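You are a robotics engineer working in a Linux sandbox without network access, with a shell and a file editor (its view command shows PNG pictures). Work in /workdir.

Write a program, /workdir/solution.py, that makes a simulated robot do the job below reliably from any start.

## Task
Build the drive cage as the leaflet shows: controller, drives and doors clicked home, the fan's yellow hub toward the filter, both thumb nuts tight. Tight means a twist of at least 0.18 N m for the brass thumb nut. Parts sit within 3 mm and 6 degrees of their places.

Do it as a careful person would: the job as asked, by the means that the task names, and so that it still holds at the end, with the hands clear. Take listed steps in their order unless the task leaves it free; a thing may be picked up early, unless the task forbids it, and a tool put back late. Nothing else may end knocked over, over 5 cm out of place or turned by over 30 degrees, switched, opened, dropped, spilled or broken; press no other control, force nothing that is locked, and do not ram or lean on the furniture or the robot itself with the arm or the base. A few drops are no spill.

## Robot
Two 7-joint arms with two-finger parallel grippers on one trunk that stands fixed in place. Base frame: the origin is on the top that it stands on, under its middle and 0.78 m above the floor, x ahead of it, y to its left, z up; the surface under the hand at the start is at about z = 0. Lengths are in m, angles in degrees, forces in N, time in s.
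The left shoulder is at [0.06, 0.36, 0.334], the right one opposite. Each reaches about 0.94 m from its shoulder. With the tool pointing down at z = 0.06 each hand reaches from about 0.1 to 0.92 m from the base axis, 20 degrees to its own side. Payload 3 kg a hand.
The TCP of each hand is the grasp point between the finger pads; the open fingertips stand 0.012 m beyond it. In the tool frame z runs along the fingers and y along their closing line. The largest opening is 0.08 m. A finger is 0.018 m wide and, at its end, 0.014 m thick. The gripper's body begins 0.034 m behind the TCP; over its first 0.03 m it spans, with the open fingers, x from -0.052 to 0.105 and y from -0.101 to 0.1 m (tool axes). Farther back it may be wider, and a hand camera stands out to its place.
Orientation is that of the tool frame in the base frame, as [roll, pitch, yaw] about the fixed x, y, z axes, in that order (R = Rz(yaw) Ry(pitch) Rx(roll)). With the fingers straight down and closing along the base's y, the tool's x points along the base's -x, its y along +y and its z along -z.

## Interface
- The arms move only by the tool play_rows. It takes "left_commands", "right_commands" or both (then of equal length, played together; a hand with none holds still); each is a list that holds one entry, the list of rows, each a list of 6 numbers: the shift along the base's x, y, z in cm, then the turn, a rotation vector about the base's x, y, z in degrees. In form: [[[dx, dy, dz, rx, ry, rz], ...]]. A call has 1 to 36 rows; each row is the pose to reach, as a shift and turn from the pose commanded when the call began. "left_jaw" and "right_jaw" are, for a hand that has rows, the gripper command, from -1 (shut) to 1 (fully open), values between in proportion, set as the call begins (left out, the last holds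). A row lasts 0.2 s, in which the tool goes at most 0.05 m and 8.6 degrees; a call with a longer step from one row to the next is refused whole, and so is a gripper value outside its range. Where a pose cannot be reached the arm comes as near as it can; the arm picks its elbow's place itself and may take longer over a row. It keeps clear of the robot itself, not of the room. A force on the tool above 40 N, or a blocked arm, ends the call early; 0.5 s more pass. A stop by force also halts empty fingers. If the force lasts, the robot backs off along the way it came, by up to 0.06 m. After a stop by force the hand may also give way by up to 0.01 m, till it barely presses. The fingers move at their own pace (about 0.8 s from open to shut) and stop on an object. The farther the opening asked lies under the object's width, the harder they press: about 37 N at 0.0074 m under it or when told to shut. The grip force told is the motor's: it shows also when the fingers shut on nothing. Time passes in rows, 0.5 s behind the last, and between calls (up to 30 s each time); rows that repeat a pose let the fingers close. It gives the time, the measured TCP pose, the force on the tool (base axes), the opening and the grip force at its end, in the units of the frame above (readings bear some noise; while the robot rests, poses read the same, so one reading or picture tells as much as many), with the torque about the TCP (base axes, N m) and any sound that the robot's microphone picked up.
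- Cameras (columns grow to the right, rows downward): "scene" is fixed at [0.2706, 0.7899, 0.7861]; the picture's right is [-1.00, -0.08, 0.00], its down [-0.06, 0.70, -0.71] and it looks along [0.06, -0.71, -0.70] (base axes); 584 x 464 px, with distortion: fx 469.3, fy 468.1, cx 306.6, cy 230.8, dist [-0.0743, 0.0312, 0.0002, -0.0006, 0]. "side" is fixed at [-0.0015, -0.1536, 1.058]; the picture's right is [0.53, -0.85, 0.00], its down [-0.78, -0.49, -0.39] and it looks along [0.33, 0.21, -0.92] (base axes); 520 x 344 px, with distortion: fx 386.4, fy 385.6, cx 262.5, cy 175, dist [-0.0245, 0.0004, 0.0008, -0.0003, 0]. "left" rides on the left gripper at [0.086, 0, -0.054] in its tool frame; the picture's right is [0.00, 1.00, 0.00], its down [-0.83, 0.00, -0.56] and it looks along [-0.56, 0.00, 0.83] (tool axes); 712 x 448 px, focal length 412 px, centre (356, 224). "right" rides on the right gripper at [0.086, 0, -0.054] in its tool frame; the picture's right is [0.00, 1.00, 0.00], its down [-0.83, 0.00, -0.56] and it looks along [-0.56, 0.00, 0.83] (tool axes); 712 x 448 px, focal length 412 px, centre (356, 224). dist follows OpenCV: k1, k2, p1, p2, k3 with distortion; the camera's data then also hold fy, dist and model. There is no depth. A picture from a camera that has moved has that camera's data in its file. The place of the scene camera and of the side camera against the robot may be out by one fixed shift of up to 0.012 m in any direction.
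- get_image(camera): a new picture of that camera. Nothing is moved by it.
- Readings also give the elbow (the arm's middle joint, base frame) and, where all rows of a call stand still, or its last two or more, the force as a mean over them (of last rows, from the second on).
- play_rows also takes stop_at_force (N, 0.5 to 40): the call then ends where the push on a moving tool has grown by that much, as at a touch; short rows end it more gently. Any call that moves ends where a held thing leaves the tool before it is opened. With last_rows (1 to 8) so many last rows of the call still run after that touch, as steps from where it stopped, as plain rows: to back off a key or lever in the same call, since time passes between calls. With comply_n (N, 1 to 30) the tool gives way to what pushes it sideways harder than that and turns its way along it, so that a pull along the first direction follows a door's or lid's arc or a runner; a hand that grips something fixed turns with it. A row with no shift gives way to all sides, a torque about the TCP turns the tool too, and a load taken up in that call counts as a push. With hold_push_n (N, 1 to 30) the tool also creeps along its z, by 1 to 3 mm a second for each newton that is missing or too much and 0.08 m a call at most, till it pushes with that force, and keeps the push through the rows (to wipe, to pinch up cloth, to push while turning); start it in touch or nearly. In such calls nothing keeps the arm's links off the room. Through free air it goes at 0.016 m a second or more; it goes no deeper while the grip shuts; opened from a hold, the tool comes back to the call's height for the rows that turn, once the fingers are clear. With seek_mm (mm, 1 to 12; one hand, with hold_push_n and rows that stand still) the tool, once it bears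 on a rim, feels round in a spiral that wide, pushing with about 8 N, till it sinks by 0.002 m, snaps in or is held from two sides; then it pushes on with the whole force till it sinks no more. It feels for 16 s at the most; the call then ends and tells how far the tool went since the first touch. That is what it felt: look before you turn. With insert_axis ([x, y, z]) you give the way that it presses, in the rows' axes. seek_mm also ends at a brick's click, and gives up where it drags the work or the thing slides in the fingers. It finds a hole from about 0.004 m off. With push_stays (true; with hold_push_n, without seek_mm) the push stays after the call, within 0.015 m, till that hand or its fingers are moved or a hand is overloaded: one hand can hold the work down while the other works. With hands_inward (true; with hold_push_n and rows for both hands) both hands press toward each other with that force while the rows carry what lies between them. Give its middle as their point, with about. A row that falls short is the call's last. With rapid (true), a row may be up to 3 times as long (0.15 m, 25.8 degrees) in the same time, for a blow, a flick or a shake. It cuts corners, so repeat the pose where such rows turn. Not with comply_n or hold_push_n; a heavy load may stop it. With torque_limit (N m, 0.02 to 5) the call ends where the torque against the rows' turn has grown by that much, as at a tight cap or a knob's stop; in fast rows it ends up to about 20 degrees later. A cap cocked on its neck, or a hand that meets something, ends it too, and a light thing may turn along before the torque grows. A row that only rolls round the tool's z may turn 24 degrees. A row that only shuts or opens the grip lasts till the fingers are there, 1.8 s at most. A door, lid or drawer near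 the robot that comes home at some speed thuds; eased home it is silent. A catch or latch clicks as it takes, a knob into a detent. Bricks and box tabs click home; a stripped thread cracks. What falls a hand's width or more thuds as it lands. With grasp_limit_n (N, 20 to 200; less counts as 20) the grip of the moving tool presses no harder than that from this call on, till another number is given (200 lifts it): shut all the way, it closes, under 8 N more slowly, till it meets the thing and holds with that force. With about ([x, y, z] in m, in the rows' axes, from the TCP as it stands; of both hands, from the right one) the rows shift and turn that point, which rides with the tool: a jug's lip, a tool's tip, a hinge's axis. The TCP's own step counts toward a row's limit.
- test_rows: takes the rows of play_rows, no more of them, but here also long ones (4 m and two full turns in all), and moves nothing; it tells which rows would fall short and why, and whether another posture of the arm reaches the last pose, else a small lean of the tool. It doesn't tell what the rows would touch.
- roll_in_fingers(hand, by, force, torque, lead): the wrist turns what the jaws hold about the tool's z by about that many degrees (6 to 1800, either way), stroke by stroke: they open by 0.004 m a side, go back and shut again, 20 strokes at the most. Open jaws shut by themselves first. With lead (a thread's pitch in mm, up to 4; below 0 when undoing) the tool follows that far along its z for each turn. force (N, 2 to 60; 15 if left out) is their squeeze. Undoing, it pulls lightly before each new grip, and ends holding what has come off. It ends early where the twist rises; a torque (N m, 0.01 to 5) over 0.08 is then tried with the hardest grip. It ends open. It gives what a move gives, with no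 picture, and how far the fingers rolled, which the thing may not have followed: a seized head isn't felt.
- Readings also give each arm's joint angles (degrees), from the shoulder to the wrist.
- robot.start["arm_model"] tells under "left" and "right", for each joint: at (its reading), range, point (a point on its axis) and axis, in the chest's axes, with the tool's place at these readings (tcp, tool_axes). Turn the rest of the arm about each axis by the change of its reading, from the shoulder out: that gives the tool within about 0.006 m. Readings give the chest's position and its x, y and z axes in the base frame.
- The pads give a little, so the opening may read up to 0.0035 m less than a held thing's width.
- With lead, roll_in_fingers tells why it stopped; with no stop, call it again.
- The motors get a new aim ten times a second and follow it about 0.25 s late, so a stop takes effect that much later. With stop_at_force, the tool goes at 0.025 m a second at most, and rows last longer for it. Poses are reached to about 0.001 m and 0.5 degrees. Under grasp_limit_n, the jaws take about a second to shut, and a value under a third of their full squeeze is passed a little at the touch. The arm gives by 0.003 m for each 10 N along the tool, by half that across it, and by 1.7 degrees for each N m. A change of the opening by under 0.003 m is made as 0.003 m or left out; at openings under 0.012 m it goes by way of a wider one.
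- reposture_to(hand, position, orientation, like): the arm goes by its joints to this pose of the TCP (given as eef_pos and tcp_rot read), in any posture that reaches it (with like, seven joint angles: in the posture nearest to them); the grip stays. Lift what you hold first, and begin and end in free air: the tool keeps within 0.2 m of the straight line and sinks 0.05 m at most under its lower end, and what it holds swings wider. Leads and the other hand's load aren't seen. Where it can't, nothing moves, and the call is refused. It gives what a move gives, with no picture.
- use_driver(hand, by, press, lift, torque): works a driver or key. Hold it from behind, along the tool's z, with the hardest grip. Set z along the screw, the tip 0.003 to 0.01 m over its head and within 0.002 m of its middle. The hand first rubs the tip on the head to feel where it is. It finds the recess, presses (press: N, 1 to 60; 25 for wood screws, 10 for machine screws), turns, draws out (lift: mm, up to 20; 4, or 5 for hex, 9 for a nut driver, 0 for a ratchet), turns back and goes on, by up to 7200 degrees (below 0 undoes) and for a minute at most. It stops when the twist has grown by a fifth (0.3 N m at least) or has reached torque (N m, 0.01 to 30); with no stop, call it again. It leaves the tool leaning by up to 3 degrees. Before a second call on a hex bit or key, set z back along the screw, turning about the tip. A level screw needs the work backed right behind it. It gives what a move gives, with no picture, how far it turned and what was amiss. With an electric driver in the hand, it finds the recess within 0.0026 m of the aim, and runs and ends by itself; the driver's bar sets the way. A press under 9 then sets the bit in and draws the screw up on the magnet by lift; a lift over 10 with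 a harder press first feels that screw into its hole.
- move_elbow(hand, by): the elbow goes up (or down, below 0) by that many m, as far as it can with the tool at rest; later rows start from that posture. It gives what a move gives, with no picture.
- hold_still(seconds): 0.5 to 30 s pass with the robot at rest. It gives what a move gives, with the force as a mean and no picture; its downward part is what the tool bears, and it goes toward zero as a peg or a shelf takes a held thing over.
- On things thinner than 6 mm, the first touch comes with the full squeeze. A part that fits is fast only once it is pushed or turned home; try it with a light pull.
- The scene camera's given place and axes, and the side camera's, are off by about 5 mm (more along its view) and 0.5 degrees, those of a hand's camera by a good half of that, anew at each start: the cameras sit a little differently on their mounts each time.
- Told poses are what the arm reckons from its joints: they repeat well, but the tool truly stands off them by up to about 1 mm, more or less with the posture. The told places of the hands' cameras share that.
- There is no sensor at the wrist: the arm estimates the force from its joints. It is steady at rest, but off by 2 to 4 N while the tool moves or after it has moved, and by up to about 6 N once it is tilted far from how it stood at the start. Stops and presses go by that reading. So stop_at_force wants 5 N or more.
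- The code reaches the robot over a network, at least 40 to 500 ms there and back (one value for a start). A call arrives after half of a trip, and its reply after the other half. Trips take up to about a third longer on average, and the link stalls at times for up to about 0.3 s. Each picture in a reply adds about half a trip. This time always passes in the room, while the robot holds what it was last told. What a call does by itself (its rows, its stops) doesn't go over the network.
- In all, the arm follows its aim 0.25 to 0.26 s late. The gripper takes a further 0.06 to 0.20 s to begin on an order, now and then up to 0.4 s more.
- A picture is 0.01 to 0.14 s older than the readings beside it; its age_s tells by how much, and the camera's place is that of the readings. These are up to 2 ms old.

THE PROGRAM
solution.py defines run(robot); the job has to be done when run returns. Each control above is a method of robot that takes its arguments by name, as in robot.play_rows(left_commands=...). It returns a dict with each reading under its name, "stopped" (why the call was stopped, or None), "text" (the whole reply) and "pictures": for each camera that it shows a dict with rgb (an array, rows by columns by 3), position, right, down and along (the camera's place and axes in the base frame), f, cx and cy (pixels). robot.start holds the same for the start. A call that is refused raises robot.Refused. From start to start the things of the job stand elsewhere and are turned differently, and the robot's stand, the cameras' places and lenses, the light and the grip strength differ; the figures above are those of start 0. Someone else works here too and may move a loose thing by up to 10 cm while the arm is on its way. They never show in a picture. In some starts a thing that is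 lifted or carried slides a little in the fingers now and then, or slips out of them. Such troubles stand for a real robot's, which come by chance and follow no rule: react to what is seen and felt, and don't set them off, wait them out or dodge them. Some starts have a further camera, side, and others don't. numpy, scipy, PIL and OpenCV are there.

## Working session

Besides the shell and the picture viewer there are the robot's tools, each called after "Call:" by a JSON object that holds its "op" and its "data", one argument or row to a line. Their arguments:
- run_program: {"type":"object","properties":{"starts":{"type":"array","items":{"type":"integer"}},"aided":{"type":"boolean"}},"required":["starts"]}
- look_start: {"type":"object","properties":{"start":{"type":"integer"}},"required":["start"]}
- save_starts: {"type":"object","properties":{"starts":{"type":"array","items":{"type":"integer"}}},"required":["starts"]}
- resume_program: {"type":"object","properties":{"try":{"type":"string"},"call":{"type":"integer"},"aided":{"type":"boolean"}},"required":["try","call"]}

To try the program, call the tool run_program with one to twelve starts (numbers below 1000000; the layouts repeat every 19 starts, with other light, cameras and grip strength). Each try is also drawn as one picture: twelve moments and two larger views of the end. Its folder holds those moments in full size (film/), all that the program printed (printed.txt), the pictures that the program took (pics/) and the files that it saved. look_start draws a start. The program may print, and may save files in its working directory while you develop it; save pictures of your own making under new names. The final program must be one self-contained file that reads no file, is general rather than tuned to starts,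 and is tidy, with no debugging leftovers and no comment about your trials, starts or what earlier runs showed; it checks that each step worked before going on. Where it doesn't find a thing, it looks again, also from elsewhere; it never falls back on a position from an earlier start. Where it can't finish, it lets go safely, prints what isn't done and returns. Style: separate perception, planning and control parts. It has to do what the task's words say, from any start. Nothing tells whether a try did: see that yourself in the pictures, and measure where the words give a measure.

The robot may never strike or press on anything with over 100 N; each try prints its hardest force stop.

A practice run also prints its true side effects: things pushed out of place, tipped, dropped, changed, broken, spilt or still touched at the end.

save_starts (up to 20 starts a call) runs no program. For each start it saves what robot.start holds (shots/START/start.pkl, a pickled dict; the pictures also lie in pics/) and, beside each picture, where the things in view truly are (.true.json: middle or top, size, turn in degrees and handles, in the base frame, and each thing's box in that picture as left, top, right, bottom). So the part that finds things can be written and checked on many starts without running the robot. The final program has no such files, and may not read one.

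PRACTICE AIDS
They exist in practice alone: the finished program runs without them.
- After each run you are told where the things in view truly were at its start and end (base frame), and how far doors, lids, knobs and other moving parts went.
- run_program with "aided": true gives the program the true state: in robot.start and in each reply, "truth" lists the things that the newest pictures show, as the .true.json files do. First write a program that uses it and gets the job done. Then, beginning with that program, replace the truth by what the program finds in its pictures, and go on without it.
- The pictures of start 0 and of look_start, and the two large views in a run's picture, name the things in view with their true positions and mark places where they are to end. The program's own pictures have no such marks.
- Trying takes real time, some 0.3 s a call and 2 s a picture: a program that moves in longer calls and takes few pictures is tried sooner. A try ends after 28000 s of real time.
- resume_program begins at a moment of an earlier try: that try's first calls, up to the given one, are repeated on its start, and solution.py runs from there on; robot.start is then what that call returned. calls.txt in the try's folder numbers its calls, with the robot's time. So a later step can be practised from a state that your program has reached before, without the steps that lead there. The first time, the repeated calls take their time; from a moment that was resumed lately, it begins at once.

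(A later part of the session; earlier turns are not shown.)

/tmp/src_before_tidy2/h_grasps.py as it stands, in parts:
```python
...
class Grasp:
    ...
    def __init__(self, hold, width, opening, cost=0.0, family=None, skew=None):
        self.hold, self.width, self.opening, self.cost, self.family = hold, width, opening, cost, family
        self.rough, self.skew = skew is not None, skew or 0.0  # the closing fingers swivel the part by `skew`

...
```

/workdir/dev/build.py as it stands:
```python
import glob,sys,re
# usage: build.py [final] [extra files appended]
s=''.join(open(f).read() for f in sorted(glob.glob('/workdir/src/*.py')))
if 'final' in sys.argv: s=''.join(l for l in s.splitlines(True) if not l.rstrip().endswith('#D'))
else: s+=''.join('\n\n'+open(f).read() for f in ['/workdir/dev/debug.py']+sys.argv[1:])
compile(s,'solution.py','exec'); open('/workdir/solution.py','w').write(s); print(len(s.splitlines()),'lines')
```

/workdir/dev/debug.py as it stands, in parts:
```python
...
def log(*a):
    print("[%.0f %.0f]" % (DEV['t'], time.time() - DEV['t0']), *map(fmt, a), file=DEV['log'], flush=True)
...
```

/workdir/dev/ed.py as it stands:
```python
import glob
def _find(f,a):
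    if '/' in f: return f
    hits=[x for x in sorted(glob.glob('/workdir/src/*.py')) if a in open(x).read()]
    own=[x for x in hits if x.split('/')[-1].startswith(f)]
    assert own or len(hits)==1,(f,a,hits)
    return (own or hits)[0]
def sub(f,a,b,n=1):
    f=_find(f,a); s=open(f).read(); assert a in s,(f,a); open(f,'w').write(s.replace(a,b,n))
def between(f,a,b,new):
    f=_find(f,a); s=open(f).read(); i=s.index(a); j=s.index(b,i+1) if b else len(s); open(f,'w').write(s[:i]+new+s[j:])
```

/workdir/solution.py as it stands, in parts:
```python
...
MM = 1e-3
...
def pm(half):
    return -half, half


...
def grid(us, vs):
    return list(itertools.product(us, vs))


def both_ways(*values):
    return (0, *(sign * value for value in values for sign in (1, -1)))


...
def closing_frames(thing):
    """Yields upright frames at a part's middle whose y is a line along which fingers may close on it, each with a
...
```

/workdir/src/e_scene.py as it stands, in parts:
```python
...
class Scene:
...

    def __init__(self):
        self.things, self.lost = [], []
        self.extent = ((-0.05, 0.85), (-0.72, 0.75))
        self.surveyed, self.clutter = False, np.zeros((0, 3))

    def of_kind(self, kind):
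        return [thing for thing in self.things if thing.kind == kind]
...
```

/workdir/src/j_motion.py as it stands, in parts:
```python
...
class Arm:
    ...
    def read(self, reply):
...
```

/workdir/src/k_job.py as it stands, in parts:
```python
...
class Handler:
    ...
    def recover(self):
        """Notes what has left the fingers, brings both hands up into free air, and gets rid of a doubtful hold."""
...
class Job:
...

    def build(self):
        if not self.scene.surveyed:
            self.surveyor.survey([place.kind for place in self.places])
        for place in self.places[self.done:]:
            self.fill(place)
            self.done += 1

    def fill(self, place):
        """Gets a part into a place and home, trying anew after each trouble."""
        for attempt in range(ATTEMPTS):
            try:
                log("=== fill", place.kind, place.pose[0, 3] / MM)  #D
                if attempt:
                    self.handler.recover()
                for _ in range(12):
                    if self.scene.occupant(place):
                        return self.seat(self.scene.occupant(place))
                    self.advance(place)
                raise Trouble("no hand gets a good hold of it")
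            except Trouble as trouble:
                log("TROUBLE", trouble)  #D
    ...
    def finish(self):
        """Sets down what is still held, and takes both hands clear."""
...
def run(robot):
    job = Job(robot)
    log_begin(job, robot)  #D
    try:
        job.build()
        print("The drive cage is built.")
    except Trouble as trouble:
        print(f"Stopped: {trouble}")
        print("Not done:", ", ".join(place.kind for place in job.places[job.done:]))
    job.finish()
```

```bash
cd /workdir && cat > /tmp/tidy3.py <<'EOF'
exec(open('/workdir/dev/ed.py').read())
sub('k_', '''    def build(self):
        if not self.scene.surveyed:
            self.surveyor.survey([place.kind for place in self.places])
        for place in self.places[self.done:]:
            self.fill(place)
            self.done += 1
''', '''    def build(self):
        self.survey()
        for place in self.places[self.done:]:
            self.fill(place)
            self.done += 1

    def survey(self):
        """Finds the cage and the parts, beginning anew once after a trouble."""
        if self.scene.surveyed:  #D
            return  #D
        needed = [place.kind for place in self.places]
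        try:
            self.surveyor.survey(needed)
        except Trouble as trouble:
            log("TROUBLE", trouble)  #D
            print(f"Looking anew: {trouble}")
            self.handler.recover()
            self.scene.forget()
            self.surveyor.survey(needed)
''')
sub('k_', '''        print("Not done:", ", ".join(place.kind for place in job.places[job.done:]))
    job.finish()
''', '''        print("Not done:", ", ".join(place.kind for place in job.places[job.done:]))
    finally:
        job.finish()
''')
sub('e_scene', '''    def __init__(self):
        self.things, self.lost = [], []
''', '''    def __init__(self):
        self.forget()

    def forget(self):
        self.things, self.lost = [], []
''')
EOF
python3 /tmp/tidy3.py; grep -n '.\{121,\}' src/*.py | grep -v '#D' | cut -c1-80; grep -n "itertools.product" src/*.py; cat src/h_grasps.py; cat dev/debug.py
```

```text
src/a_geometry.py:37:    return list(itertools.product(*axes))
src/a_geometry.py:241:        signs, outer = np.array(list(itertools.product((-1, 1), repeat=3))), self.halves + self.skins[:, None]
src/c_edges.py:205:    starts = itertools.product(np.array([0, -4, 4]) * MM, np.array([0, -4, 4]) * MM, np.arange(-12, 13, 4) * MM)
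src/f_kinematics.py:75:        for wrist_side, shoulder_side in itertools.product((-1, 1), repeat=2):
src/h_grasps.py:92:    for eye in itertools.product((-1, 1), repeat=3):


# --- Grasps.

class Grasp:
    """How the tool holds a part: its pose in the part's frame, the width between the pads, and the opening
    that the fingers come with. Of the grasps in one family only the best that fits is tried."""

    def __init__(self, hold, width, opening, cost=0.0, family=None, skew=None):
        self.hold, self.width, self.opening, self.cost, self.family = hold, width, opening, cost, family
        self.rough, self.skew = skew is not None, skew or 0.0  # the closing fingers swivel the part by `skew`

    def fits(self, gap):
        """Whether the fingers read as if they held the part this way."""
        if self.rough:
            return 0.0015 < gap < self.opening - 0.003
        return max(0.0015, self.width - 0.0038) < gap < self.width + 0.002

    def released(self):
        """The opening at which the fingers have let go."""
        return self.opening if self.rough else float(np.clip(self.width + RELEASE, LEAST_OPENING, 0.08))


RELEASE, LEAST_OPENING = 0.007, 0.0125
PAD = np.array(grid(np.linspace(-8, 8, 7), [0], np.linspace(-6, 10.5, 12))) * MM


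def pinches(kind, across, faces, patch, points, leans, spares=(12, 8), cost=0.0, least=0.14):
    """Grasps that close along the part's "x" or "y" on two faces. `patch` is their extent in the other two
    axes, where the TCP lies at one of `points`; all in mm. The tool leans about the closing line, and at `least`
    such a share of a pad touches."""
    axis, width, grasps = "xy".index(across), np.ptp(faces) * MM, []
    upright = turn("z", 90 - 90 * axis) @ DOWN
    for (u, v), lean, flip in grid(points, leans, (0, 180)):
        hold = shift(*np.insert([u, v], axis, np.mean(faces)) * MM) @ turn(across, lean) @ upright @ turn("z", flip)
        pad = np.delete(carry(hold, PAD), axis, 1) / MM
        touching = np.all((pad >= np.min(patch, 1)) & (pad <= np.max(patch, 1)), 1).mean()
        if touching >= least:
            grasps += [Grasp(hold, width, min(0.08, width + spare * MM),
                             cost + (1 - touching) + abs(u - points[0][0]) / 100 + 0.15 * rank,
                             (across, faces, lean, flip, round(u / 20))) for rank, spare in enumerate(spares)]
    return [g for g, room in zip(grasps, hand_room(grasps, np.eye(4), HULLS[kind])) if room > 0.8 * MM]


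def hand_room(grasps, pose, room):
    """For each grasp of a part at `pose`, the gap between the open hand and the room."""
    gaps, openings = np.zeros(len(grasps)), np.round([g.opening for g in grasps], 4)
    for opening in np.unique(openings):
        same = np.flatnonzero(openings == opening)
        tools = pose @ np.array([grasps[i].hold for i in same])
        gaps[same] = hand_boxes(opening).at(tools).clearances(room, far=0.004).reshape(len(same), -1).min(1)
    return gaps


def edge_pinches(kind, thickness, length, height):
    """Grasps on the side edges of a plate: from its top end, and from over a face for where it lies flat."""
    middle, patch = np.mean(thickness), (thickness, length)
    return (pinches(kind, "y", pm(35), patch, [(middle, height)], both_ways(22, 45), (10,), 0.8)
            + pinches(kind, "y", pm(35), patch, grid(middle + np.array(both_ways(*np.arange(0.7, 15, 0.7))), [height]),
                      both_ways(66, 75)[1:], (10,), 0.6, least=0.02))


@functools.cache
def grasps_of(kind):
    """Plates are taken by their faces, or else by their edges; doors by the ends of their grip."""
    upright = both_ways(12, 24, 34, 44)
    if kind == "controller":
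        return (pinches(kind, "x", (-4, 4), (pm(19.5), (3, 52.5)), grid((0, 7, -7), (46, 49, 52)), upright, (10, 8))
                + edge_pinches(kind, (-8, 1), pm(55), 46))
    if kind == "drive":
        return (pinches(kind, "x", pm(3.5), (pm(35), pm(50)), grid((0, 12, -12, 24, -24), (43, 47)), upright)
                + edge_pinches(kind, pm(3.5), pm(50), 43))
    if kind == "fan":
        return (pinches(kind, "x", pm(7.5), (pm(35), pm(35)), grid((0, 12, -12), (30,)), upright)
                + edge_pinches(kind, pm(7.5), pm(35), 29))
    if kind == "filter":
        return (pinches(kind, "x", pm(2.5), ((-28, -4), (40, 64)), grid((-16,), (58, 61)), upright)
                + edge_pinches(kind, pm(2.5), (-64, 46), 38))
    if kind == "door":
        return pinches(kind, "y", (-34.3, -2.3), (pm(4), (-0.9, 14.4)), grid([0, *range(-12, 13)], range(7, 19)),
                       both_ways(15, 70, 80, 100, 115), (10, 6))
    if kind == "bar":
        return pinches(kind, "y", pm(9), (pm(110), pm(4)), grid((0, 38, -38, 44, -44), (4, 9.5)), (0,), (10, 7))
    return [Grasp(turn("z", yaw) @ g.hold, g.width, g.opening, g.cost, yaw) for yaw in range(0, 360, 30)
            for g in pinches(kind, "y", pm(12.8), (pm(9), (-2.5, 6.5)), [(0, 7.5), (0, 10)], (0,))[::2]]


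@functools.cache
def skin_of(kind):
    """Points all over a part's surface."""
    shape, random, points = SHAPES[kind], np.random.default_rng(0), [SHAPES[kind].points]
    for eye in itertools.product((-1, 1), repeat=3):
        aims = random.uniform(shape.corners.min(0), shape.corners.max(0), (1500, 3))
        depth = shape.cast(np.array(eye, float), unit(aims - eye))[0]
        points.append((eye + unit(aims - eye) * depth[:, None])[np.isfinite(depth)])
    return np.vstack(points)


def between_pads(points):
    """Those points of the tool's frame that the pads would close on."""
    return points[np.all((points[:, ::2] >= PAD.min(0)[::2]) & (points[:, ::2] <= PAD.max(0)[::2]), 1)]


def pinched(kind, pose):
    """The middle of what lies between the pads, for a part's pose in the tool frame."""
    between = between_pads(carry(pose, skin_of(kind)))
    return (between.min(0) + between.max(0)) / 2 if len(between) else np.zeros(3)


def closing_frames(thing):
    """Yields upright frames at a part's middle whose y is a line along which fingers may close on it, each with a
    name. Where the part lies aslant, they also come tilted so that y is one of its own axes."""
    extents = np.ptp(thing.shape.corners, axis=0) * np.linalg.norm(thing.pose[:2, :3], axis=0)
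    x, y = thing.pose[:2, np.argmax(extents * [1.1, 1, 1])]
    for yaw in range(0, 360, 90):
        level = shift(*carry(thing.pose, thing.shape.centre)) @ turn("z", yaw + np.degrees(np.arctan2(y, x)))
        yield (yaw, "level"), level
        along = level[:3, 1] @ thing.pose[:3, :3]
        own = thing.pose[:3, np.abs(along).argmax()] * np.sign(along[np.abs(along).argmax()])
        if np.abs(along).max() < 0.995:
            ahead = unit(np.cross(own, UP))
            yield (yaw, "tilted"), frame(level[:3, 3], np.c_[ahead, own, np.cross(ahead, own)])


def rim_grasps(nut, family=None):
    """Grasps across a nut's level diameters that lean about them, to get it out of a corner or to turn it over."""
    middle, (x, y, z), grasps = shift(*carry(nut.pose, (0, 0, 2 * MM))), nut.pose[:3, 2], []
    yaws = np.arange(0, 360, 15) if abs(z) > 0.98 else np.degrees(np.arctan2(y, x)) + np.array([0, 180])
    for (index, yaw), lean in grid(enumerate(yaws), (*both_ways(8, 14, 18, 20, 22, 26), 32, 38, 44, 50)):
        own = (index // 2 if len(yaws) > 2 else index, round(lean / 13))
        tool = inverse(nut.pose) @ middle @ turn("z", yaw) @ turn("y", lean) @ DOWN
        grasps += [Grasp(tool @ shift(np.sign(lean) * aside * MM, 0, -depth * MM), 0.0256, 0.04,
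                         1 + np.hypot(aside, depth) / 20, own, skew=0.0)
                   for aside, depth in grid((0, 3, 6), (3, 6, 8.5, 10, 11.5, 13)) if family in (None, own)]
    return grasps


def rough_grasps(thing, family=None):
    """Grasps from above on whatever edges a part offers as it lies: good enough to move it to a better spot."""
    if thing.kind == "nut":
        return rim_grasps(thing, family)
    skin, grasps = carry(thing.pose, skin_of(thing.kind)), []
    for (name, base), lean, along in grid(closing_frames(thing), both_ways(10, 20, 34, 46),
                                                       both_ways(0.12, 0.3, 0.5, 0.7)):
        if family and family[1:3] != (name, lean):
            continue
        local = carry(inverse(base), skin) - [along * thing.shape.radius, 0, 0]
        top = local[np.abs(local[:, 0]) < 8 * MM, 2].max(initial=0.0)
        for depth in (8, 2, -3, -6):
            tool = base @ shift(along * thing.shape.radius, 0, top - depth * MM) @ turn("y", lean) @ DOWN
            cost = 2 + abs(along) / 2 + (tool[2, 3] - skin[:, 2].min()) * 10
            grasps += closings(thing, tool, carry(inverse(tool), skin), cost, ("rough", name, lean))
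    return [g for g, room in zip(grasps, hand_room(grasps, np.eye(4), HULLS[thing.kind])) if room > -MM]


def closings(thing, tool, skin, cost, family):
    """The ways for the fingers to close on what a tool pose has between its pads: square on, or so that they
    swivel it. `skin` is in the tool's frame."""
    between, grasps = between_pads(skin), []
    if len(between) < 15 or not 3 * MM < np.ptp(between[:, 1]) < 0.072:
        return grasps
    low, high = between[:, 1].min(), between[:, 1].max()
    first, second = (between[np.abs(between[:, 1] - face) < 0.6 * MM][:, ::2] for face in (low, high))
    askew = np.linalg.norm(first[:, None] - second, axis=2).min() / (high - low)
    cost += askew + np.abs(np.r_[first, second][:, 0].mean()) * 50
    for skew, spare in grid(both_ways(5, 12, 20, 30), (14, 9)):
        slant = abs(np.tan(np.radians(skew)))
        opening = (high - low) * np.hypot(1, slant) + (spare + 18 * slant) * MM
        if askew < 0.45 and slant * (high - low) < 0.011 and opening < 0.084:
            hold = inverse(thing.pose) @ swivelled(tool @ shift(y=(low + high) / 2), skew)
            grasps.append(Grasp(hold, high - low, min(0.08, round(opening, 3)), cost + slant + 2 / spare,
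                                (*family, skew), skew))
    return grasps
import pickle, time, os, glob, traceback
import warnings; warnings.filterwarnings("ignore", message="Gimbal")
np.set_printoptions(precision=2, suppress=True, linewidth=170)
DEV = dict(t=0.0, truth=[], log=open('log.txt', 'w'), rec=open('record.pkl', 'wb'), n=0, t0=time.time())
TRUE_NAMES = {'controller': 'controller board', 'drive': 'slim drive', 'fan': 'cage fan', 'filter': 'dust filter', 'door': 'bay door', 'bar': 'lock bar', 'nut': 'brass thumb nut'}
def fmt(v):
    if isinstance(v, np.ndarray) and v.shape == (4, 4):
        return "<%s|%s>" % (" ".join("%.1f" % x for x in v[:3, 3] * 1e3), " ".join("%.1f" % x for x in Rotation.from_matrix(v[:3, :3]).as_euler('xyz', degrees=True)))
    return "%.2f" % v if isinstance(v, (float, np.floating)) else str(v)
def log(*a):
    print("[%.0f %.0f]" % (DEV['t'], time.time() - DEV['t0']), *map(fmt, a), file=DEV['log'], flush=True)
def dev_state():
    j = DEV['job']; th = j.scene.things
    def g(x): return None if x is None else dict(x.__dict__)
    return dict(t=DEV['t'], things=[(t.kind, t.pose, t.merit, None if t.place is None else j.places.index(t.place), {k: v for k, v in t.__dict__.items() if isinstance(v, (bool, int, float)) and k != 'merit'}) for t in th],
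                extent=j.scene.extent, clutter=j.scene.clutter, surveyed=j.scene.surveyed, mounts=j.vision.mounts, greys=j.vision.greys, done=j.done, clicks=j.motion.clicks,
                job={k: v for k, v in j.__dict__.items() if isinstance(v, (bool, int, float, dict)) }, lost=[(t.kind, t.pose) for t in j.scene.lost],
                arms=[dict(aim=a.aim, tool=a.tool, q=a.q, gap=a.gap, mount=a.mount, load=th.index(a.load) if a.load in th else None, grasp=g(a.grasp)) for a in j.arms])
def dev_restore(j, s, readings=False):
    j.scene.things = []
    for kind, pose, merit, place, more in s['things']:
        t = Thing(kind, pose, merit); t.place = None if place is None else j.places[place]; t.__dict__.update({k: v for k, v in more.items() if k != "set_down"}); j.scene.things.append(t)
    j.scene.extent, j.scene.surveyed, j.vision.mounts, j.vision.greys, j.done, j.motion.clicks = s['extent'], s['surveyed'], s['mounts'], s['greys'], s['done'], s['clicks']
    j.scene.clutter = s.get('clutter', np.zeros((0, 3))); j.__dict__.update(s['job']); j.scene.lost = [Thing(*t) for t in s.get('lost', [])]
    for a, d in zip(j.arms, s['arms']):
        a.aim, a.mount = d['aim'], d['mount']
        if readings: a.tool, a.q, a.gap = d['tool'], d['q'], d['gap']
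        if d['load'] is not None:
            a.load = j.scene.things[d['load']]; a.grasp = Grasp(None, 0, 0); a.grasp.__dict__.update(d['grasp'])
def dev_records(folder):
    out = []
    with open(folder + '/record.pkl', 'rb') as f:
        while True:
            try: out.append(pickle.load(f))
            except (EOFError, pickle.UnpicklingError): return out
def log_before():
    pickle.dump(('state', dev_state()), DEV['rec']); DEV['rec'].flush()
def log_reply(control, reply):
    DEV['t'] = reply['t']; DEV['reply'] = reply
    head = reply['text'][:reply['text'].index('t: ')].strip()
    extra = {k: v for k, v in reply.items() if k not in DEV['keys'] and k != 'truth' and 'joints allow' not in k and 'mean force' not in k and 'stopped in' not in k and 'stops so far' not in k and 'stopped (' not in k}
    if head or extra or reply['stopped']:
        log('   !', control, (head or reply['stopped'] or '').replace("; the commanded pose now lies on the row's line, as far along as the tool got", ' (line)').replace('the force on the tool changed by as much as was asked', 'FORCE'), extra or '', *[a.force for a in DEV['job'].arms])
def log_picture(reply, picture):
    data = reply['pictures'][picture.hand]; DEV['truth'] = reply.get('truth', []); DEV['n'] += 1
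    small = {k: v for k, v in data.items() if k != 'rgb'}; small['png'] = cv2.imencode('.png', np.asarray(data['rgb'], np.uint8))[1]
    picture.n = DEV['n']; log('    pic', DEV['n'], picture.hand)
    pickle.dump(('picture', DEV['n'], small, picture.hand, picture.tool, picture.gap, picture.robot, DEV['truth'], dev_state()), DEV['rec']); DEV['rec'].flush()
    DEV.setdefault('seen', []).append(DEV['truth'])
def nearest_truth(thing, truth):
    c = [t for t in truth if t['name'] == TRUE_NAMES.get(thing.kind)]
    if not c: return ''
    t = min(c, key=lambda t: np.linalg.norm(np.array(t['centre']) - thing.pose[:3, 3]))
    return "err %s yaw %s tilt %s" % (np.round((thing.pose[:3, 3] - t['centre']) * 1e3, 1), t['yaw'], t['tilt'])
def log_truth(thing):
    if DEV['truth']: log('      truth', thing.kind, nearest_truth(thing, DEV['truth']))

def log_scene(s):
    truth = [t for ts in DEV.get('seen', []) for t in ts]
    for t in s.scene.things: log('   ', t.kind, t.merit, t.pose, nearest_truth(t, truth))
def log_begin(job, robot):
    DEV['job'] = job; DEV['keys'] = set(robot.start) | {'arm_model'}; DEV['t'] = robot.start['t']
    if robot.start['t'] > 0.01:
        states = [r[1] for r in dev_records('/workdir/runs/' + open('/workdir/dev/resume.txt').read().strip()) if r[0] == 'state']
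        s = min(states, key=lambda s: abs(s['t'] - robot.start['t'])); log('resumed at', s['t'], robot.start['t'])
        dev_restore(job, s)
real_run = run
def run(robot):
    if robot.start['t'] > 0.01:
        first = pickle.load(open('/workdir/runs/' + open('/workdir/dev/resume.txt').read().strip() + '/start.pkl', 'rb'))
        robot.start['arm_model'] = first['arm_model']; robot.start['pictures'] = first['pictures']
    pickle.dump({k: v for k, v in robot.start.items()}, open('start.pkl', 'wb'))
    try: real_run(robot)
    except SystemExit: log_before()
    except Exception: log(traceback.format_exc()); print(traceback.format_exc()[-900:])
    print('real time %.0f s, robot %.0f s, %d pictures' % (time.time() - DEV['t0'], DEV['t'], DEV['n']))
```

```bash
cd /workdir && cat > /tmp/tidy4.py <<'EOF'
exec(open('/workdir/dev/ed.py').read())
sub('a_', 'np.array(list(itertools.product((-1, 1), repeat=3)))', 'np.array(grid(*[pm(1)] * 3))')
sub('h_', 'for eye in itertools.product((-1, 1), repeat=3):', 'for eye in grid(*[pm(1)] * 3):')
sub('f_', 'in itertools.product((-1, 1), repeat=2):', 'in grid(pm(1), pm(1)):')
sub('h_', '''    for (name, base), lean, along in grid(closing_frames(thing), both_ways(10, 20, 34, 46),
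                                                       both_ways(0.12, 0.3, 0.5, 0.7)):
''', '''    leans, alongs = both_ways(10, 20, 34, 46), both_ways(0.12, 0.3, 0.5, 0.7)
    for (name, base), lean, along in grid(closing_frames(thing), leans, alongs):
''')
sub('c_', 'itertools.product(np.array([0, -4, 4]) * MM,', 'grid(np.array([0, -4, 4]) * MM,')
EOF
python3 /tmp/tidy4.py; sed -n 195,215p src/c_edges.py; python3 dev/build.py final && python3 -m pyflakes solution.py 2>&1 | head; grep -n "log\b\|log(\|log_\|DEV\|traceback" solution.py | head; grep -v "hand nut" /tmp/h1.txt | cut -c1-200
```

```text
def find_mount(told, fingers):
    """Where a camera sits on its hand, from a picture of the fingers alone. It is sought around the told place."""
    def merit(mount):
        outline = Outline(fingers_shape(fingers.gap), np.eye(4), Sight(fingers, mount, up=(0, 0, -1)))
        outline.search(np.eye(4), 2)
        return (np.sum(outline.weight * outline.matched(np.eye(4))) / (len(outline.ids) + 6)
                - np.linalg.norm((inverse(told) @ mount)[:3, 3] / [0.06, 0.06, 0.15]))

    starts = grid(np.array([0, -4, 4]) * MM, np.array([0, -4, 4]) * MM, np.arange(-12, 13, 4) * MM)
    return max((fit_mount(told @ shift(*start), told, fingers, radii=(18, 10, 5, 2))[0] for start in starts), key=merit)


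def fit_mount(mount, told, fingers, sights=(), cage=np.eye(4), radii=(5, 3, 2, 2)):
    """Fits where a camera sits on its hand, from a picture of the fingers and from sights of the cage.
    Returns the mount and the cage's pose."""
    stiffness = np.diag(1 / np.r_[[4 * MM] * 3, np.radians([0.4] * 3), [0.1, 0.1, 1.0 * MM],
                                  np.radians([0.15, 0.15, 30])] ** 2)
    level = shift(*cage[:2, 3]) @ turn("z", heading(cage))
    for radius in radii:
3020 lines
python3.13: No module named pyflakes
804:        fits = np.log(0.05 + 0.95 * agreed / np.maximum(weighed, 1e-3))
917:        votes, views = votes + seen * np.log(stray[at] + 0.01), views + seen
1:0 OK | cpu 47 robot 1070 calls 439 pics 154 picks 21 drops 0 {}
2:0 OK | cpu 88 robot 1110 calls 464 pics 158 picks 23 drops 0 {}
3:0 OK | cpu 83 robot 1063 calls 439 pics 153 picks 21 drops 0 {}
4:0 OK | cpu 79 robot 1111 calls 463 pics 155 picks 22 drops 0 {}
```

```bash
cd /workdir && cat > dev/unused.py <<'EOF'
import ast,collections,builtins
src=open('/workdir/solution.py').read(); tree=ast.parse(src)
uses=collections.Counter(); defs={}
for n in ast.walk(tree):
    if isinstance(n,ast.Name) and isinstance(n.ctx,ast.Load): uses[n.id]+=1
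    if isinstance(n,ast.Attribute) and isinstance(n.ctx,ast.Load): uses[n.attr]+=1
    if isinstance(n,(ast.FunctionDef,ast.ClassDef)): defs[n.name]=n.lineno
    if isinstance(n,ast.Name) and isinstance(n.ctx,ast.Store): defs.setdefault(n.id,n.lineno)
    if isinstance(n,ast.Attribute) and isinstance(n.ctx,ast.Store): defs.setdefault(n.attr,n.lineno)
    if isinstance(n,(ast.Import,ast.ImportFrom)):
        for a in n.names: defs[(a.asname or a.name)]=n.lineno
print('never used:',[(k,v) for k,v in defs.items() if not uses[k] and not k.startswith('_')])
args={a.arg for n in ast.walk(tree) if isinstance(n,ast.arguments) for a in n.args+n.kwonlyargs+[x for x in (n.vararg,n.kwarg) if x]}|{n.name for n in ast.walk(tree) if isinstance(n,ast.ExceptHandler)}
print('undefined:',{n.id for n in ast.walk(tree) if isinstance(n,ast.Name) and isinstance(n.ctx,ast.Load) and n.id not in defs and n.id not in args and not hasattr(builtins,n.id)})
for f in ast.walk(tree):
    if isinstance(f,ast.FunctionDef):
        loads={n.id for n in ast.walk(f) if isinstance(n,ast.Name) and isinstance(n.ctx,ast.Load)}
        st={n.id for n in ast.walk(f) if isinstance(n,ast.Name) and isinstance(n.ctx,ast.Store)}|{a.arg for a in f.args.args}
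        un=[x for x in st-loads if x not in('_','self','cls')]
        if un: print(f.name,f.lineno,un)
EOF
python3 dev/unused.py; cat src/b_shapes.py src/f_kinematics.py src/g_clearance.py
```

```text
never used: [('run', 3011), ('force', 2295)]
undefined: set()
swing 1877 ['arm']


# --- The shapes. The cage's x runs from the controller to the filter, its y to the studs' side and
# --- its z up from the table. Each part has the cage's axes when it is in place.

COLOURS = {  # as an upward face looks where the table shows as TABLE_GREY
    "black": (42, 41, 42), "slate": (58, 58, 61), "green": (54, 138, 68), "red": (120, 38, 34),
    "yellow": (170, 145, 28), "white": (180, 175, 165), "blue": (42, 85, 154), "orange": (180, 86, 42),
    "brass": (140, 115, 48), "steel": (111, 116, 128), "silver": (150, 150, 152), "grey": (128, 128, 130),
    "tan": (100, 92, 75), "shade": (19, 24, 21), "finger": (200, 205, 210), "paper": (200, 188, 172),
}
TABLE_GREY = 102.0
RIM, POST_TOP, STUD_TOP = 128.0, 135.8, 156.0
STUDS = ((-100.0, 22.0), (100.0, 22.0))
BAYS = (-50.0, -26.0, -2.0, 22.0)
GUIDES = [(-76.0, 2.2, "red")] + [(x, 7.6, "green") for x in BAYS] + [(52.0, 15.6, "yellow"), (80.0, 5.6, "white")]


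def cage_shape():
    solids = [box(pm(104), pm(38), (10, 18), "shade", plain=True), box(pm(124), pm(52), (0, 10), "tan", plain=True)]
    for s in (-1, 1):
        solids += [box(pm(106), (38 * s, 40 * s), (10, RIM - 1.7), "steel"),
                   box((104 * s, 106 * s), pm(38), (10, RIM - 1.7), "steel"),
                   prism([(35.4 * s, 122), (35.4 * s, 126), (37.4 * s, RIM), (40.1 * s, RIM), (40.1 * s, 126.5),
                          (38 * s, 122)], 0, pm(94), "black"),
                   box(pm(94), (37.8 * s, 38 * s), (18, 122), "shade", plain=True)]
        for (x, width, colour), t in grid(GUIDES, (-1, 1)):
            inner, outer = x + t * width / 2, x + t * (width / 2 + 3.2)
            solids.append(prism([(inner, 18), (inner, RIM - 2.4), (inner + 2.2 * t, RIM - 0.1), (outer, RIM - 1.1),
                                 (outer, 18)], 1, (30.8 * s, 35.6 * s), colour))
    for x, y in STUDS:
        solids += [box((x - 6.5, x + 6.5), (y - 9, y + 9), (105, POST_TOP), "steel", bevel=0.8),
                   disc((x, y), 3, 2, (POST_TOP, STUD_TOP), "silver", sides=8, plain=True)]
    return Shape(solids, spacing=2.5)


def fingers_shape(gap):
    """Both fingers in the tool frame at an opening."""
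    solids = []
    for s in (-1, 1):
        face = gap / MM / 2
        solids += [box(pm(9.2), (s * (face + 2.5), s * (face + 9.1)), (-3, 8.9), "black"),
                   box(pm(9.2), (s * face, s * (face + 2.5)), (-3, 8.9), "black", plain=True),
                   box(pm(9.2), (s * face, s * (face + 9.1)), (-7, -3), "black", plain=True),
                   box(pm(9.2), (s * (face + 9.1), s * (face + 13.7)), (-7, 8.9), "finger", plain=True),
                   prism([(s * (face + 7), -6.5), (s * (face + 14), -6.5), (s * (face + 26), -24),
                          (s * (face + 26), -36), (s * (face + 16), -36), (s * (face + 16), -22)],
                         0, pm(10.5), "finger", plain=True)]
    return Shape(solids, spacing=1.0)


def rest_shape(half_length, half_width, height, *holders):
    """A plate with holders, each given by its x and y ranges."""
    return Shape([box(pm(half_length), pm(half_width), (0, 8), "grey")]
                 + [box(xs, ys, (8, height), "grey", plain=True) for xs, ys in holders], spacing=4)


CAGE = cage_shape()
CAGE_DEPTHS = Shape([box(pm(104), pm(38), (10, 85), "shade", plain=True)])  # too dark to show a part's edges
SHAPES = {
    "cage": CAGE,
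    "leaflet": Shape([prism([(-93, 0), (-90, 0), (53, 265), (50, 265)], 0, pm(210), "paper")], spacing=10),
    "drive rest": rest_shape(98, 50, 28, *[((x - 7, x + 7), pm(39)) for x in (-78, -43, -12, 18, 48, 78)]),
    "fan rest": rest_shape(105, 50, 20, ((66, 88), pm(39)),
                           *[((x - 6.5, x + 6.5), pm(39)) for x in (-79, -43, -7, 29)]),
    "bar rest": rest_shape(120, 40, 15, *[((x - 4, x + 4), (7, 33)) for x in pm(61)]),
    "controller": Shape([box((-4, -2.4), pm(35), pm(55), "red"),
                         box((-2.4, 4), pm(19.5), (3, 52.5), "slate", plain=True),
                         box((-4.05, -2.35), pm(28), (-55.05, -49), "yellow")]
                        + [box((-2.5, -2.35), (y - 6, y + 6), (-25.5, -11.5), "slate") for y in (-16, 0, 16)]),
    "drive": Shape([box(pm(3.5), pm(35), (-44.7, 50), "slate", bevel=1.0),
                    box(pm(3.55), (-30, -14), (-30.3, 50.05), "green"),
                    box((3, 3.55), (-9, 31.5), (-23, 37.5), "silver")]
                   + [box(pm(3.5), ys, (-50, -44), "slate", bevel=1.0) for ys in ((-35, -30), (8, 35))]),
    "fan": Shape([prism(clipped(35, 35, 1.8), 0, pm(7.5), "slate", bevel=0.3),
                  disc((0, 0), 12.9, 0, (7, 7.55), "yellow")]),
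    "filter": Shape([box(pm(2.5), pm(35), (-64, 45.5), "white", bevel=0.8),
                     box(pm(2.5), (-27.8, -4), (45.5, 64.2), "white", bevel=0.8),
                     box(pm(2.55), pm(28.8), (-5.7, 36.8), "slate"),
                     box(pm(2.55), pm(28.8), (-55, -12.8), "slate")]),
    "door": Shape([box(pm(11), pm(40), (-8.7, -0.9), "black", bevel=1.0),
                   box(pm(3.5), pm(34.7), (-14.5, -8.7), "black"),
                   box(pm(4), (-34.3, -2.3), (-0.9, 14.4), "blue", bevel=1.0)]),
    "bar": Shape([prism(clipped(110, 9, 1.2), 2, pm(4), "orange", bevel=0.3)]
                 + [disc((x, 0), 3.4, 2, pm(4.02), "shade", sides=12) for x in pm(100)]),
    "nut": Shape([disc((0, 0), 12.8, 2, (-2.5, 6.5), "brass", sides=20),
                  disc((0, 0), 6, 2, (-6.5, -2.5), "brass", sides=12, plain=True)]
                 + [disc((0, 0), 3.3, 2, (6 * s, 6.52 * s), "shade", sides=12) for s in (-1, 1)]),
}
PARTS = ("bar", "door", "controller", "filter", "drive", "fan", "nut")  # the easiest to tell first
RESTS = {"controller": ("drive rest", (42, 0)), "fan": ("fan rest", (-77, 0)), "bar": ("bar rest", (0, -20))}


class Place:
    """Where a part belongs in the cage's frame. It meets the cage at the height `mouth`, and may be let go
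    up to `drop` above its place; `symmetries` are turns that leave it the same."""

    def __init__(self, kind, position, mouth, drop, clicks=False, symmetries=(np.eye(4),)):
        self.kind, self.pose, self.clicks, self.symmetries = kind, shift(*np.array(position) * MM), clicks, symmetries
        self.entry = mouth * MM - SHAPES[kind].corners[:, 2].min() - self.pose[2, 3]
        self.drop = drop * MM


def leaflet_places():
    """All places in the leaflet's order."""
    return ([Place("controller", (-72.8, 0, 75), RIM, 80, clicks=True)]
            + [Place("drive", (x, 0, 70), RIM, 80, clicks=True) for x in BAYS]
            + [Place("fan", (52, 0, 97), RIM, 40), Place("filter", (80, 0, 84), RIM, 80)]
            + [Place("door", (x, 0, 136.7), RIM, 0, clicks=True) for x in BAYS]
            + [Place("bar", (0, STUDS[0][1], POST_TOP + 4), STUD_TOP, 9, symmetries=(np.eye(4), turn("z", 180)))]
            + [Place("nut", (x, y, POST_TOP + 14.5), STUD_TOP, 6, symmetries=[turn("z", a) for a in range(0, 360, 30)])
               for x, y in STUDS])


# ======================================================================================
# Planning
# ======================================================================================

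DOWN = frame((0, 0, 0), np.diag([-1.0, 1.0, -1.0]))  # the tool pointing down, its camera toward the robot


class Linkage:
    """The kinematics of one arm. Joint angles are in degrees, and all methods take many postures at once."""

    def __init__(self, model, chest):
        self.zero, self.range = np.array(model["at"], float), np.array(model["range"], float)
        self.points = carry(chest, model["point"])
        self.axes = unit(model["axis"]) @ chest[:3, :3].T
        self.tool = chest @ frame(model["tcp"], Rotation.from_matrix(np.array(model["tool_axes"]).T).as_matrix())
        self.cross = np.cross(np.eye(3)[None], self.axes[:, None])
        self.shoulder = self.points[0]

    def links(self, q):
        """How each link has moved from where it is in the model: rotations and shifts."""
        angles = np.radians(np.atleast_2d(q) - self.zero)[..., None, None]
        turns = np.eye(3) + np.sin(angles) * self.cross + (1 - np.cos(angles)) * (self.cross @ self.cross)
        shifts = self.points - np.einsum("njab,jb->nja", turns, self.points)
        for j in range(1, 7):
            shifts[:, j] = shifts[:, j - 1] + np.einsum("nab,nb->na", turns[:, j - 1], shifts[:, j])
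            turns[:, j] = turns[:, j - 1] @ turns[:, j]
        return turns, shifts

    def state(self, q):
        """Tool poses, and the points and directions of the joints' axes."""
        turns, shifts = self.links(q)
        tools = np.tile(np.eye(4), (len(turns), 1, 1))
        tools[:, :3, :3] = turns[:, 6] @ self.tool[:3, :3]
        tools[:, :3, 3] = turns[:, 6] @ self.tool[:3, 3] + shifts[:, 6]
        points, axes = (np.einsum("njab,jb->nja", turns, vectors) for vectors in (self.points, self.axes))
        return tools, points + shifts, axes

    def follow(self, q, poses):
        """The paths that the arm takes along tool poses from each first posture, by least change. Those on which
        it falls short or comes near a limit are left out."""
        paths = np.atleast_2d(q)[:, None].astype(float)
        for goal in poses:
            q = paths[:, -1]
            for _ in range(5):
                tools, points, axes = self.state(q)
                turns = np.cross(tools[:, :3, :3], goal[:3, :3], axisa=1, axisb=0).sum(1) / 2
                errors = np.c_[goal[:3, 3] - tools[:, :3, 3], turns][..., None]
                if np.abs(errors).max(initial=0) < 5e-4:
                    break
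                rates = np.concatenate([np.cross(axes, tools[:, None, :3, 3] - points), axes], 2)
                damped = rates.transpose(0, 2, 1) @ rates + 1e-5 * np.eye(6)
                q = q + np.degrees(rates @ np.linalg.solve(damped, errors))[..., 0]
            good = (np.abs(errors).max((1, 2)) < 2e-3) & (self.leeway(q) > 3) & (np.abs(q - paths[:, -1]).max(1) < 35)
            paths = np.concatenate([paths, q[:, None]], 1)[good]
        return paths

    def postures(self, goal):
        """All postures for a tool pose, found for a row of angles of the last joint; the easiest first."""
        shoulder, elbow, wrist = self.points[0], self.points[3], self.points[4]
        last = np.radians(np.arange(self.range[6, 0] + 6, self.range[6, 1] - 5, 4.0) - self.zero[6])
        moved = goal @ inverse(self.tool)
        undo = self.spin(6, -last)
        sixth = moved[:3, :3] @ undo
        centre = carry(moved, self.points[6] + undo @ (wrist - self.points[6]))
        upper, fore = (v - self.axes[3] * (v @ self.axes[3]) for v in (shoulder - elbow, wrist - elbow))
        cosine = (upper @ upper + fore @ fore - np.sum((centre - shoulder) ** 2, 1)) / (
            2 * np.linalg.norm(upper) * np.linalg.norm(fore))
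        folded = self.angle_about(3, fore, upper)
        bend = folded - np.sign(folded) * np.arccos(np.clip(cosine, -1, 1))
        seen_from_wrist = np.einsum("nba,nb->na", sixth, shoulder - centre)
        seen_from_forearm = elbow - wrist + self.spin(3, -bend) @ (shoulder - elbow)
        found = []
        for wrist_side, shoulder_side in grid(pm(1), pm(1)):
            q5, q6, wrist_fits = self.two_turns(4, 5, seen_from_wrist, seen_from_forearm, wrist_side)
            third = sixth @ self.spin(5, -q6) @ self.spin(4, -q5) @ self.spin(3, -bend)
            q1, q2, _ = self.two_turns(0, 1, np.tile(self.axes[2], (len(last), 1)), third @ self.axes[2], shoulder_side)
            rest = self.spin(1, -q2) @ self.spin(0, -q1) @ third
            q3 = self.angle_about(2, self.axes[3], rest @ self.axes[3])
            q = self.zero + np.degrees(np.c_[q1, q2, q3, bend, q5, q6, last])
            q = wrapped(q - self.range.mean(1)) + self.range.mean(1)
            found.append(q[wrist_fits & (np.abs(cosine) < 1) & (self.leeway(q) > 4)])
        found = np.vstack(found)
        return found[np.argsort(self.strain(found))] if len(found) else found

    def spin(self, joint, angles):
        angles, cross = angles[:, None, None], self.cross[joint]
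        return np.eye(3) + np.sin(angles) * cross + (1 - np.cos(angles)) * (cross @ cross)

    def angle_about(self, joint, a, b):
        axis = self.axes[joint]
        return np.arctan2(np.cross(a, b) @ axis, np.sum(a * b, -1) - (a @ axis) * (b @ axis))

    def two_turns(self, outer, inner, a, b, side):
        """The angles of two joints at right angles that turn the vectors a into b."""
        u, v = self.axes[outer], self.axes[inner]
        rest = np.sum(a * a, 1) - (b @ u) ** 2 - (a @ v) ** 2
        between = np.outer(b @ u, u) + np.outer(a @ v, v) + side * np.outer(np.sqrt(np.abs(rest)), np.cross(u, v))
        return self.angle_about(outer, between, b), self.angle_about(inner, a, between), rest > 0

    def strain(self, q):
        """How awkward postures are: a swung-out elbow, a twisted wrist, joints near their limits."""
        axes = self.state(q)[2]
        near = np.maximum(0, 1 - np.minimum(q - self.range[:, 0], self.range[:, 1] - q) / [30, 30, 30, 12, 30, 25, 30])
        return 1.5 * np.abs(axes[:, 3, 2]) + np.abs(q[:, 2]) / 200 + np.abs(q[:, 4]) / 300 + 2 * np.sum(near ** 2, 1)

    def leeway(self, q):
        """Degrees from the nearest joint limit."""
        return np.minimum(q - self.range[:, 0], self.range[:, 1] - q).min(-1)


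PALM = Boxes.spanning((pm(22), pm(103), (-62, -34)), (pm(31), pm(103), (-100, -62)), (pm(30), pm(92), (-152, -100)),
                      ((-52, -20), pm(19), (-88, -46)), ((71, 113), pm(15), (-88, -45)), ((20, 75), pm(11), (-95, -56)),
                      (pm(45), pm(45), (-160, -98))).grown(3)


def finger_boxes(opening):
    face = opening / MM / 2
    return Boxes.spanning(*[(pm(width), (s * (face + inner), s * (face + outer)), span) for s in (-1, 1)
                            for width, inner, outer, span in ((9.2, 0, 14, (-6.5, 12.2)), (10, 2, 17, (-11, -6.5)),
                                                              (10.5, 2, 21.5, (-17, -11)), (10.5, 2, 26, (-36, -17)))])


def hand_boxes(opening):
    return PALM + finger_boxes(opening)


ROLLING = Boxes.spanning((pm(110), pm(110), (-100, -34)))  # the room that the hand sweeps as it rolls
PALM_SHAPE = Shape([Solid(corners / MM, "finger", plain=True) for corners in PALM.grown(-2).corners()])


class ArmBody:
    """The links of an arm as boxes, each with its margin."""

    def __init__(self, linkage):
        self.linkage = linkage
        points, axes = linkage.points, linkage.axes
        upward = axes[2] * np.sign(axes[2] @ (points[3] - points[0]))
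        forward = axes[4] * np.sign(axes[4] @ (points[4] - points[3]))
        inward = -axes[5] * np.sign(points[0, 1])  # the arms are mirror images, and each forearm bulges inward
        along = linkage.tool[:3, 2]
        knuckle = points[6] + along * ((points[4] - points[6]) @ along)

        def link(index, origin, y, z, rounding, *spans):
            pose = frame(origin, np.c_[np.cross(y, z), y, z])
            return index, Boxes.spanning(*spans, rounding=rounding).grown(8).at(pose)

        self.links = [
            link(0, points[0], axes[1], UP, 35, (pm(56), pm(130), pm(56)), (pm(56), pm(105), (-140, 0))),
            link(2, points[0], axes[3], upward, 45, (pm(56), pm(56), (100, 330))),
            link(2, points[3], axes[3], upward, 35, (pm(56), pm(112), pm(56))),
            link(4, points[4], axes[5], forward, 45, (pm(56), pm(56), (-410, -150))),
            link(4, points[4], inward, forward, 25, (pm(46), (-10, 130), (-220, 48))),
            link(5, points[4], axes[5], along, 15, (pm(46), pm(52), pm(48))),
            link(5, knuckle, axes[5], along, 25, (pm(45), pm(45), (-84, 70)))]
        x, y = points[0, :2] / MM
        self.base = (Boxes.spanning(((x - 160, x + 75), (y - 97, y + 97), (-30, 65)), rounding=20)
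                     + Boxes.spanning(((x - 130, x + 62), (y - 62, y + 62), (0, 160)),
                                      ((x - 60, x + 60), (y - 60, y + 60), (0, 395)), rounding=50)).grown(3)

    def placed(self, q, which):
        turns, shifts = self.linkage.links(q)
        poses = np.tile(np.eye(4), turns.shape[:2] + (1, 1))
        poses[..., :3, :3], poses[..., :3, 3] = turns, shifts
        return [boxes.at(poses[:, index]) for index, boxes in self.links[which]]

    def boxes(self, q, which=slice(None)):
        return sum(self.placed(q, which), NO_BOXES)

    def gaps(self, paths, room, far):
        """For each posture of some paths, the gap between the links beyond the shoulder and the room."""
        return np.min([boxes.clearances(room, far) for boxes in self.placed(paths.reshape(-1, 7), slice(1, None))],
                      axis=0).reshape(paths.shape[:2])
```

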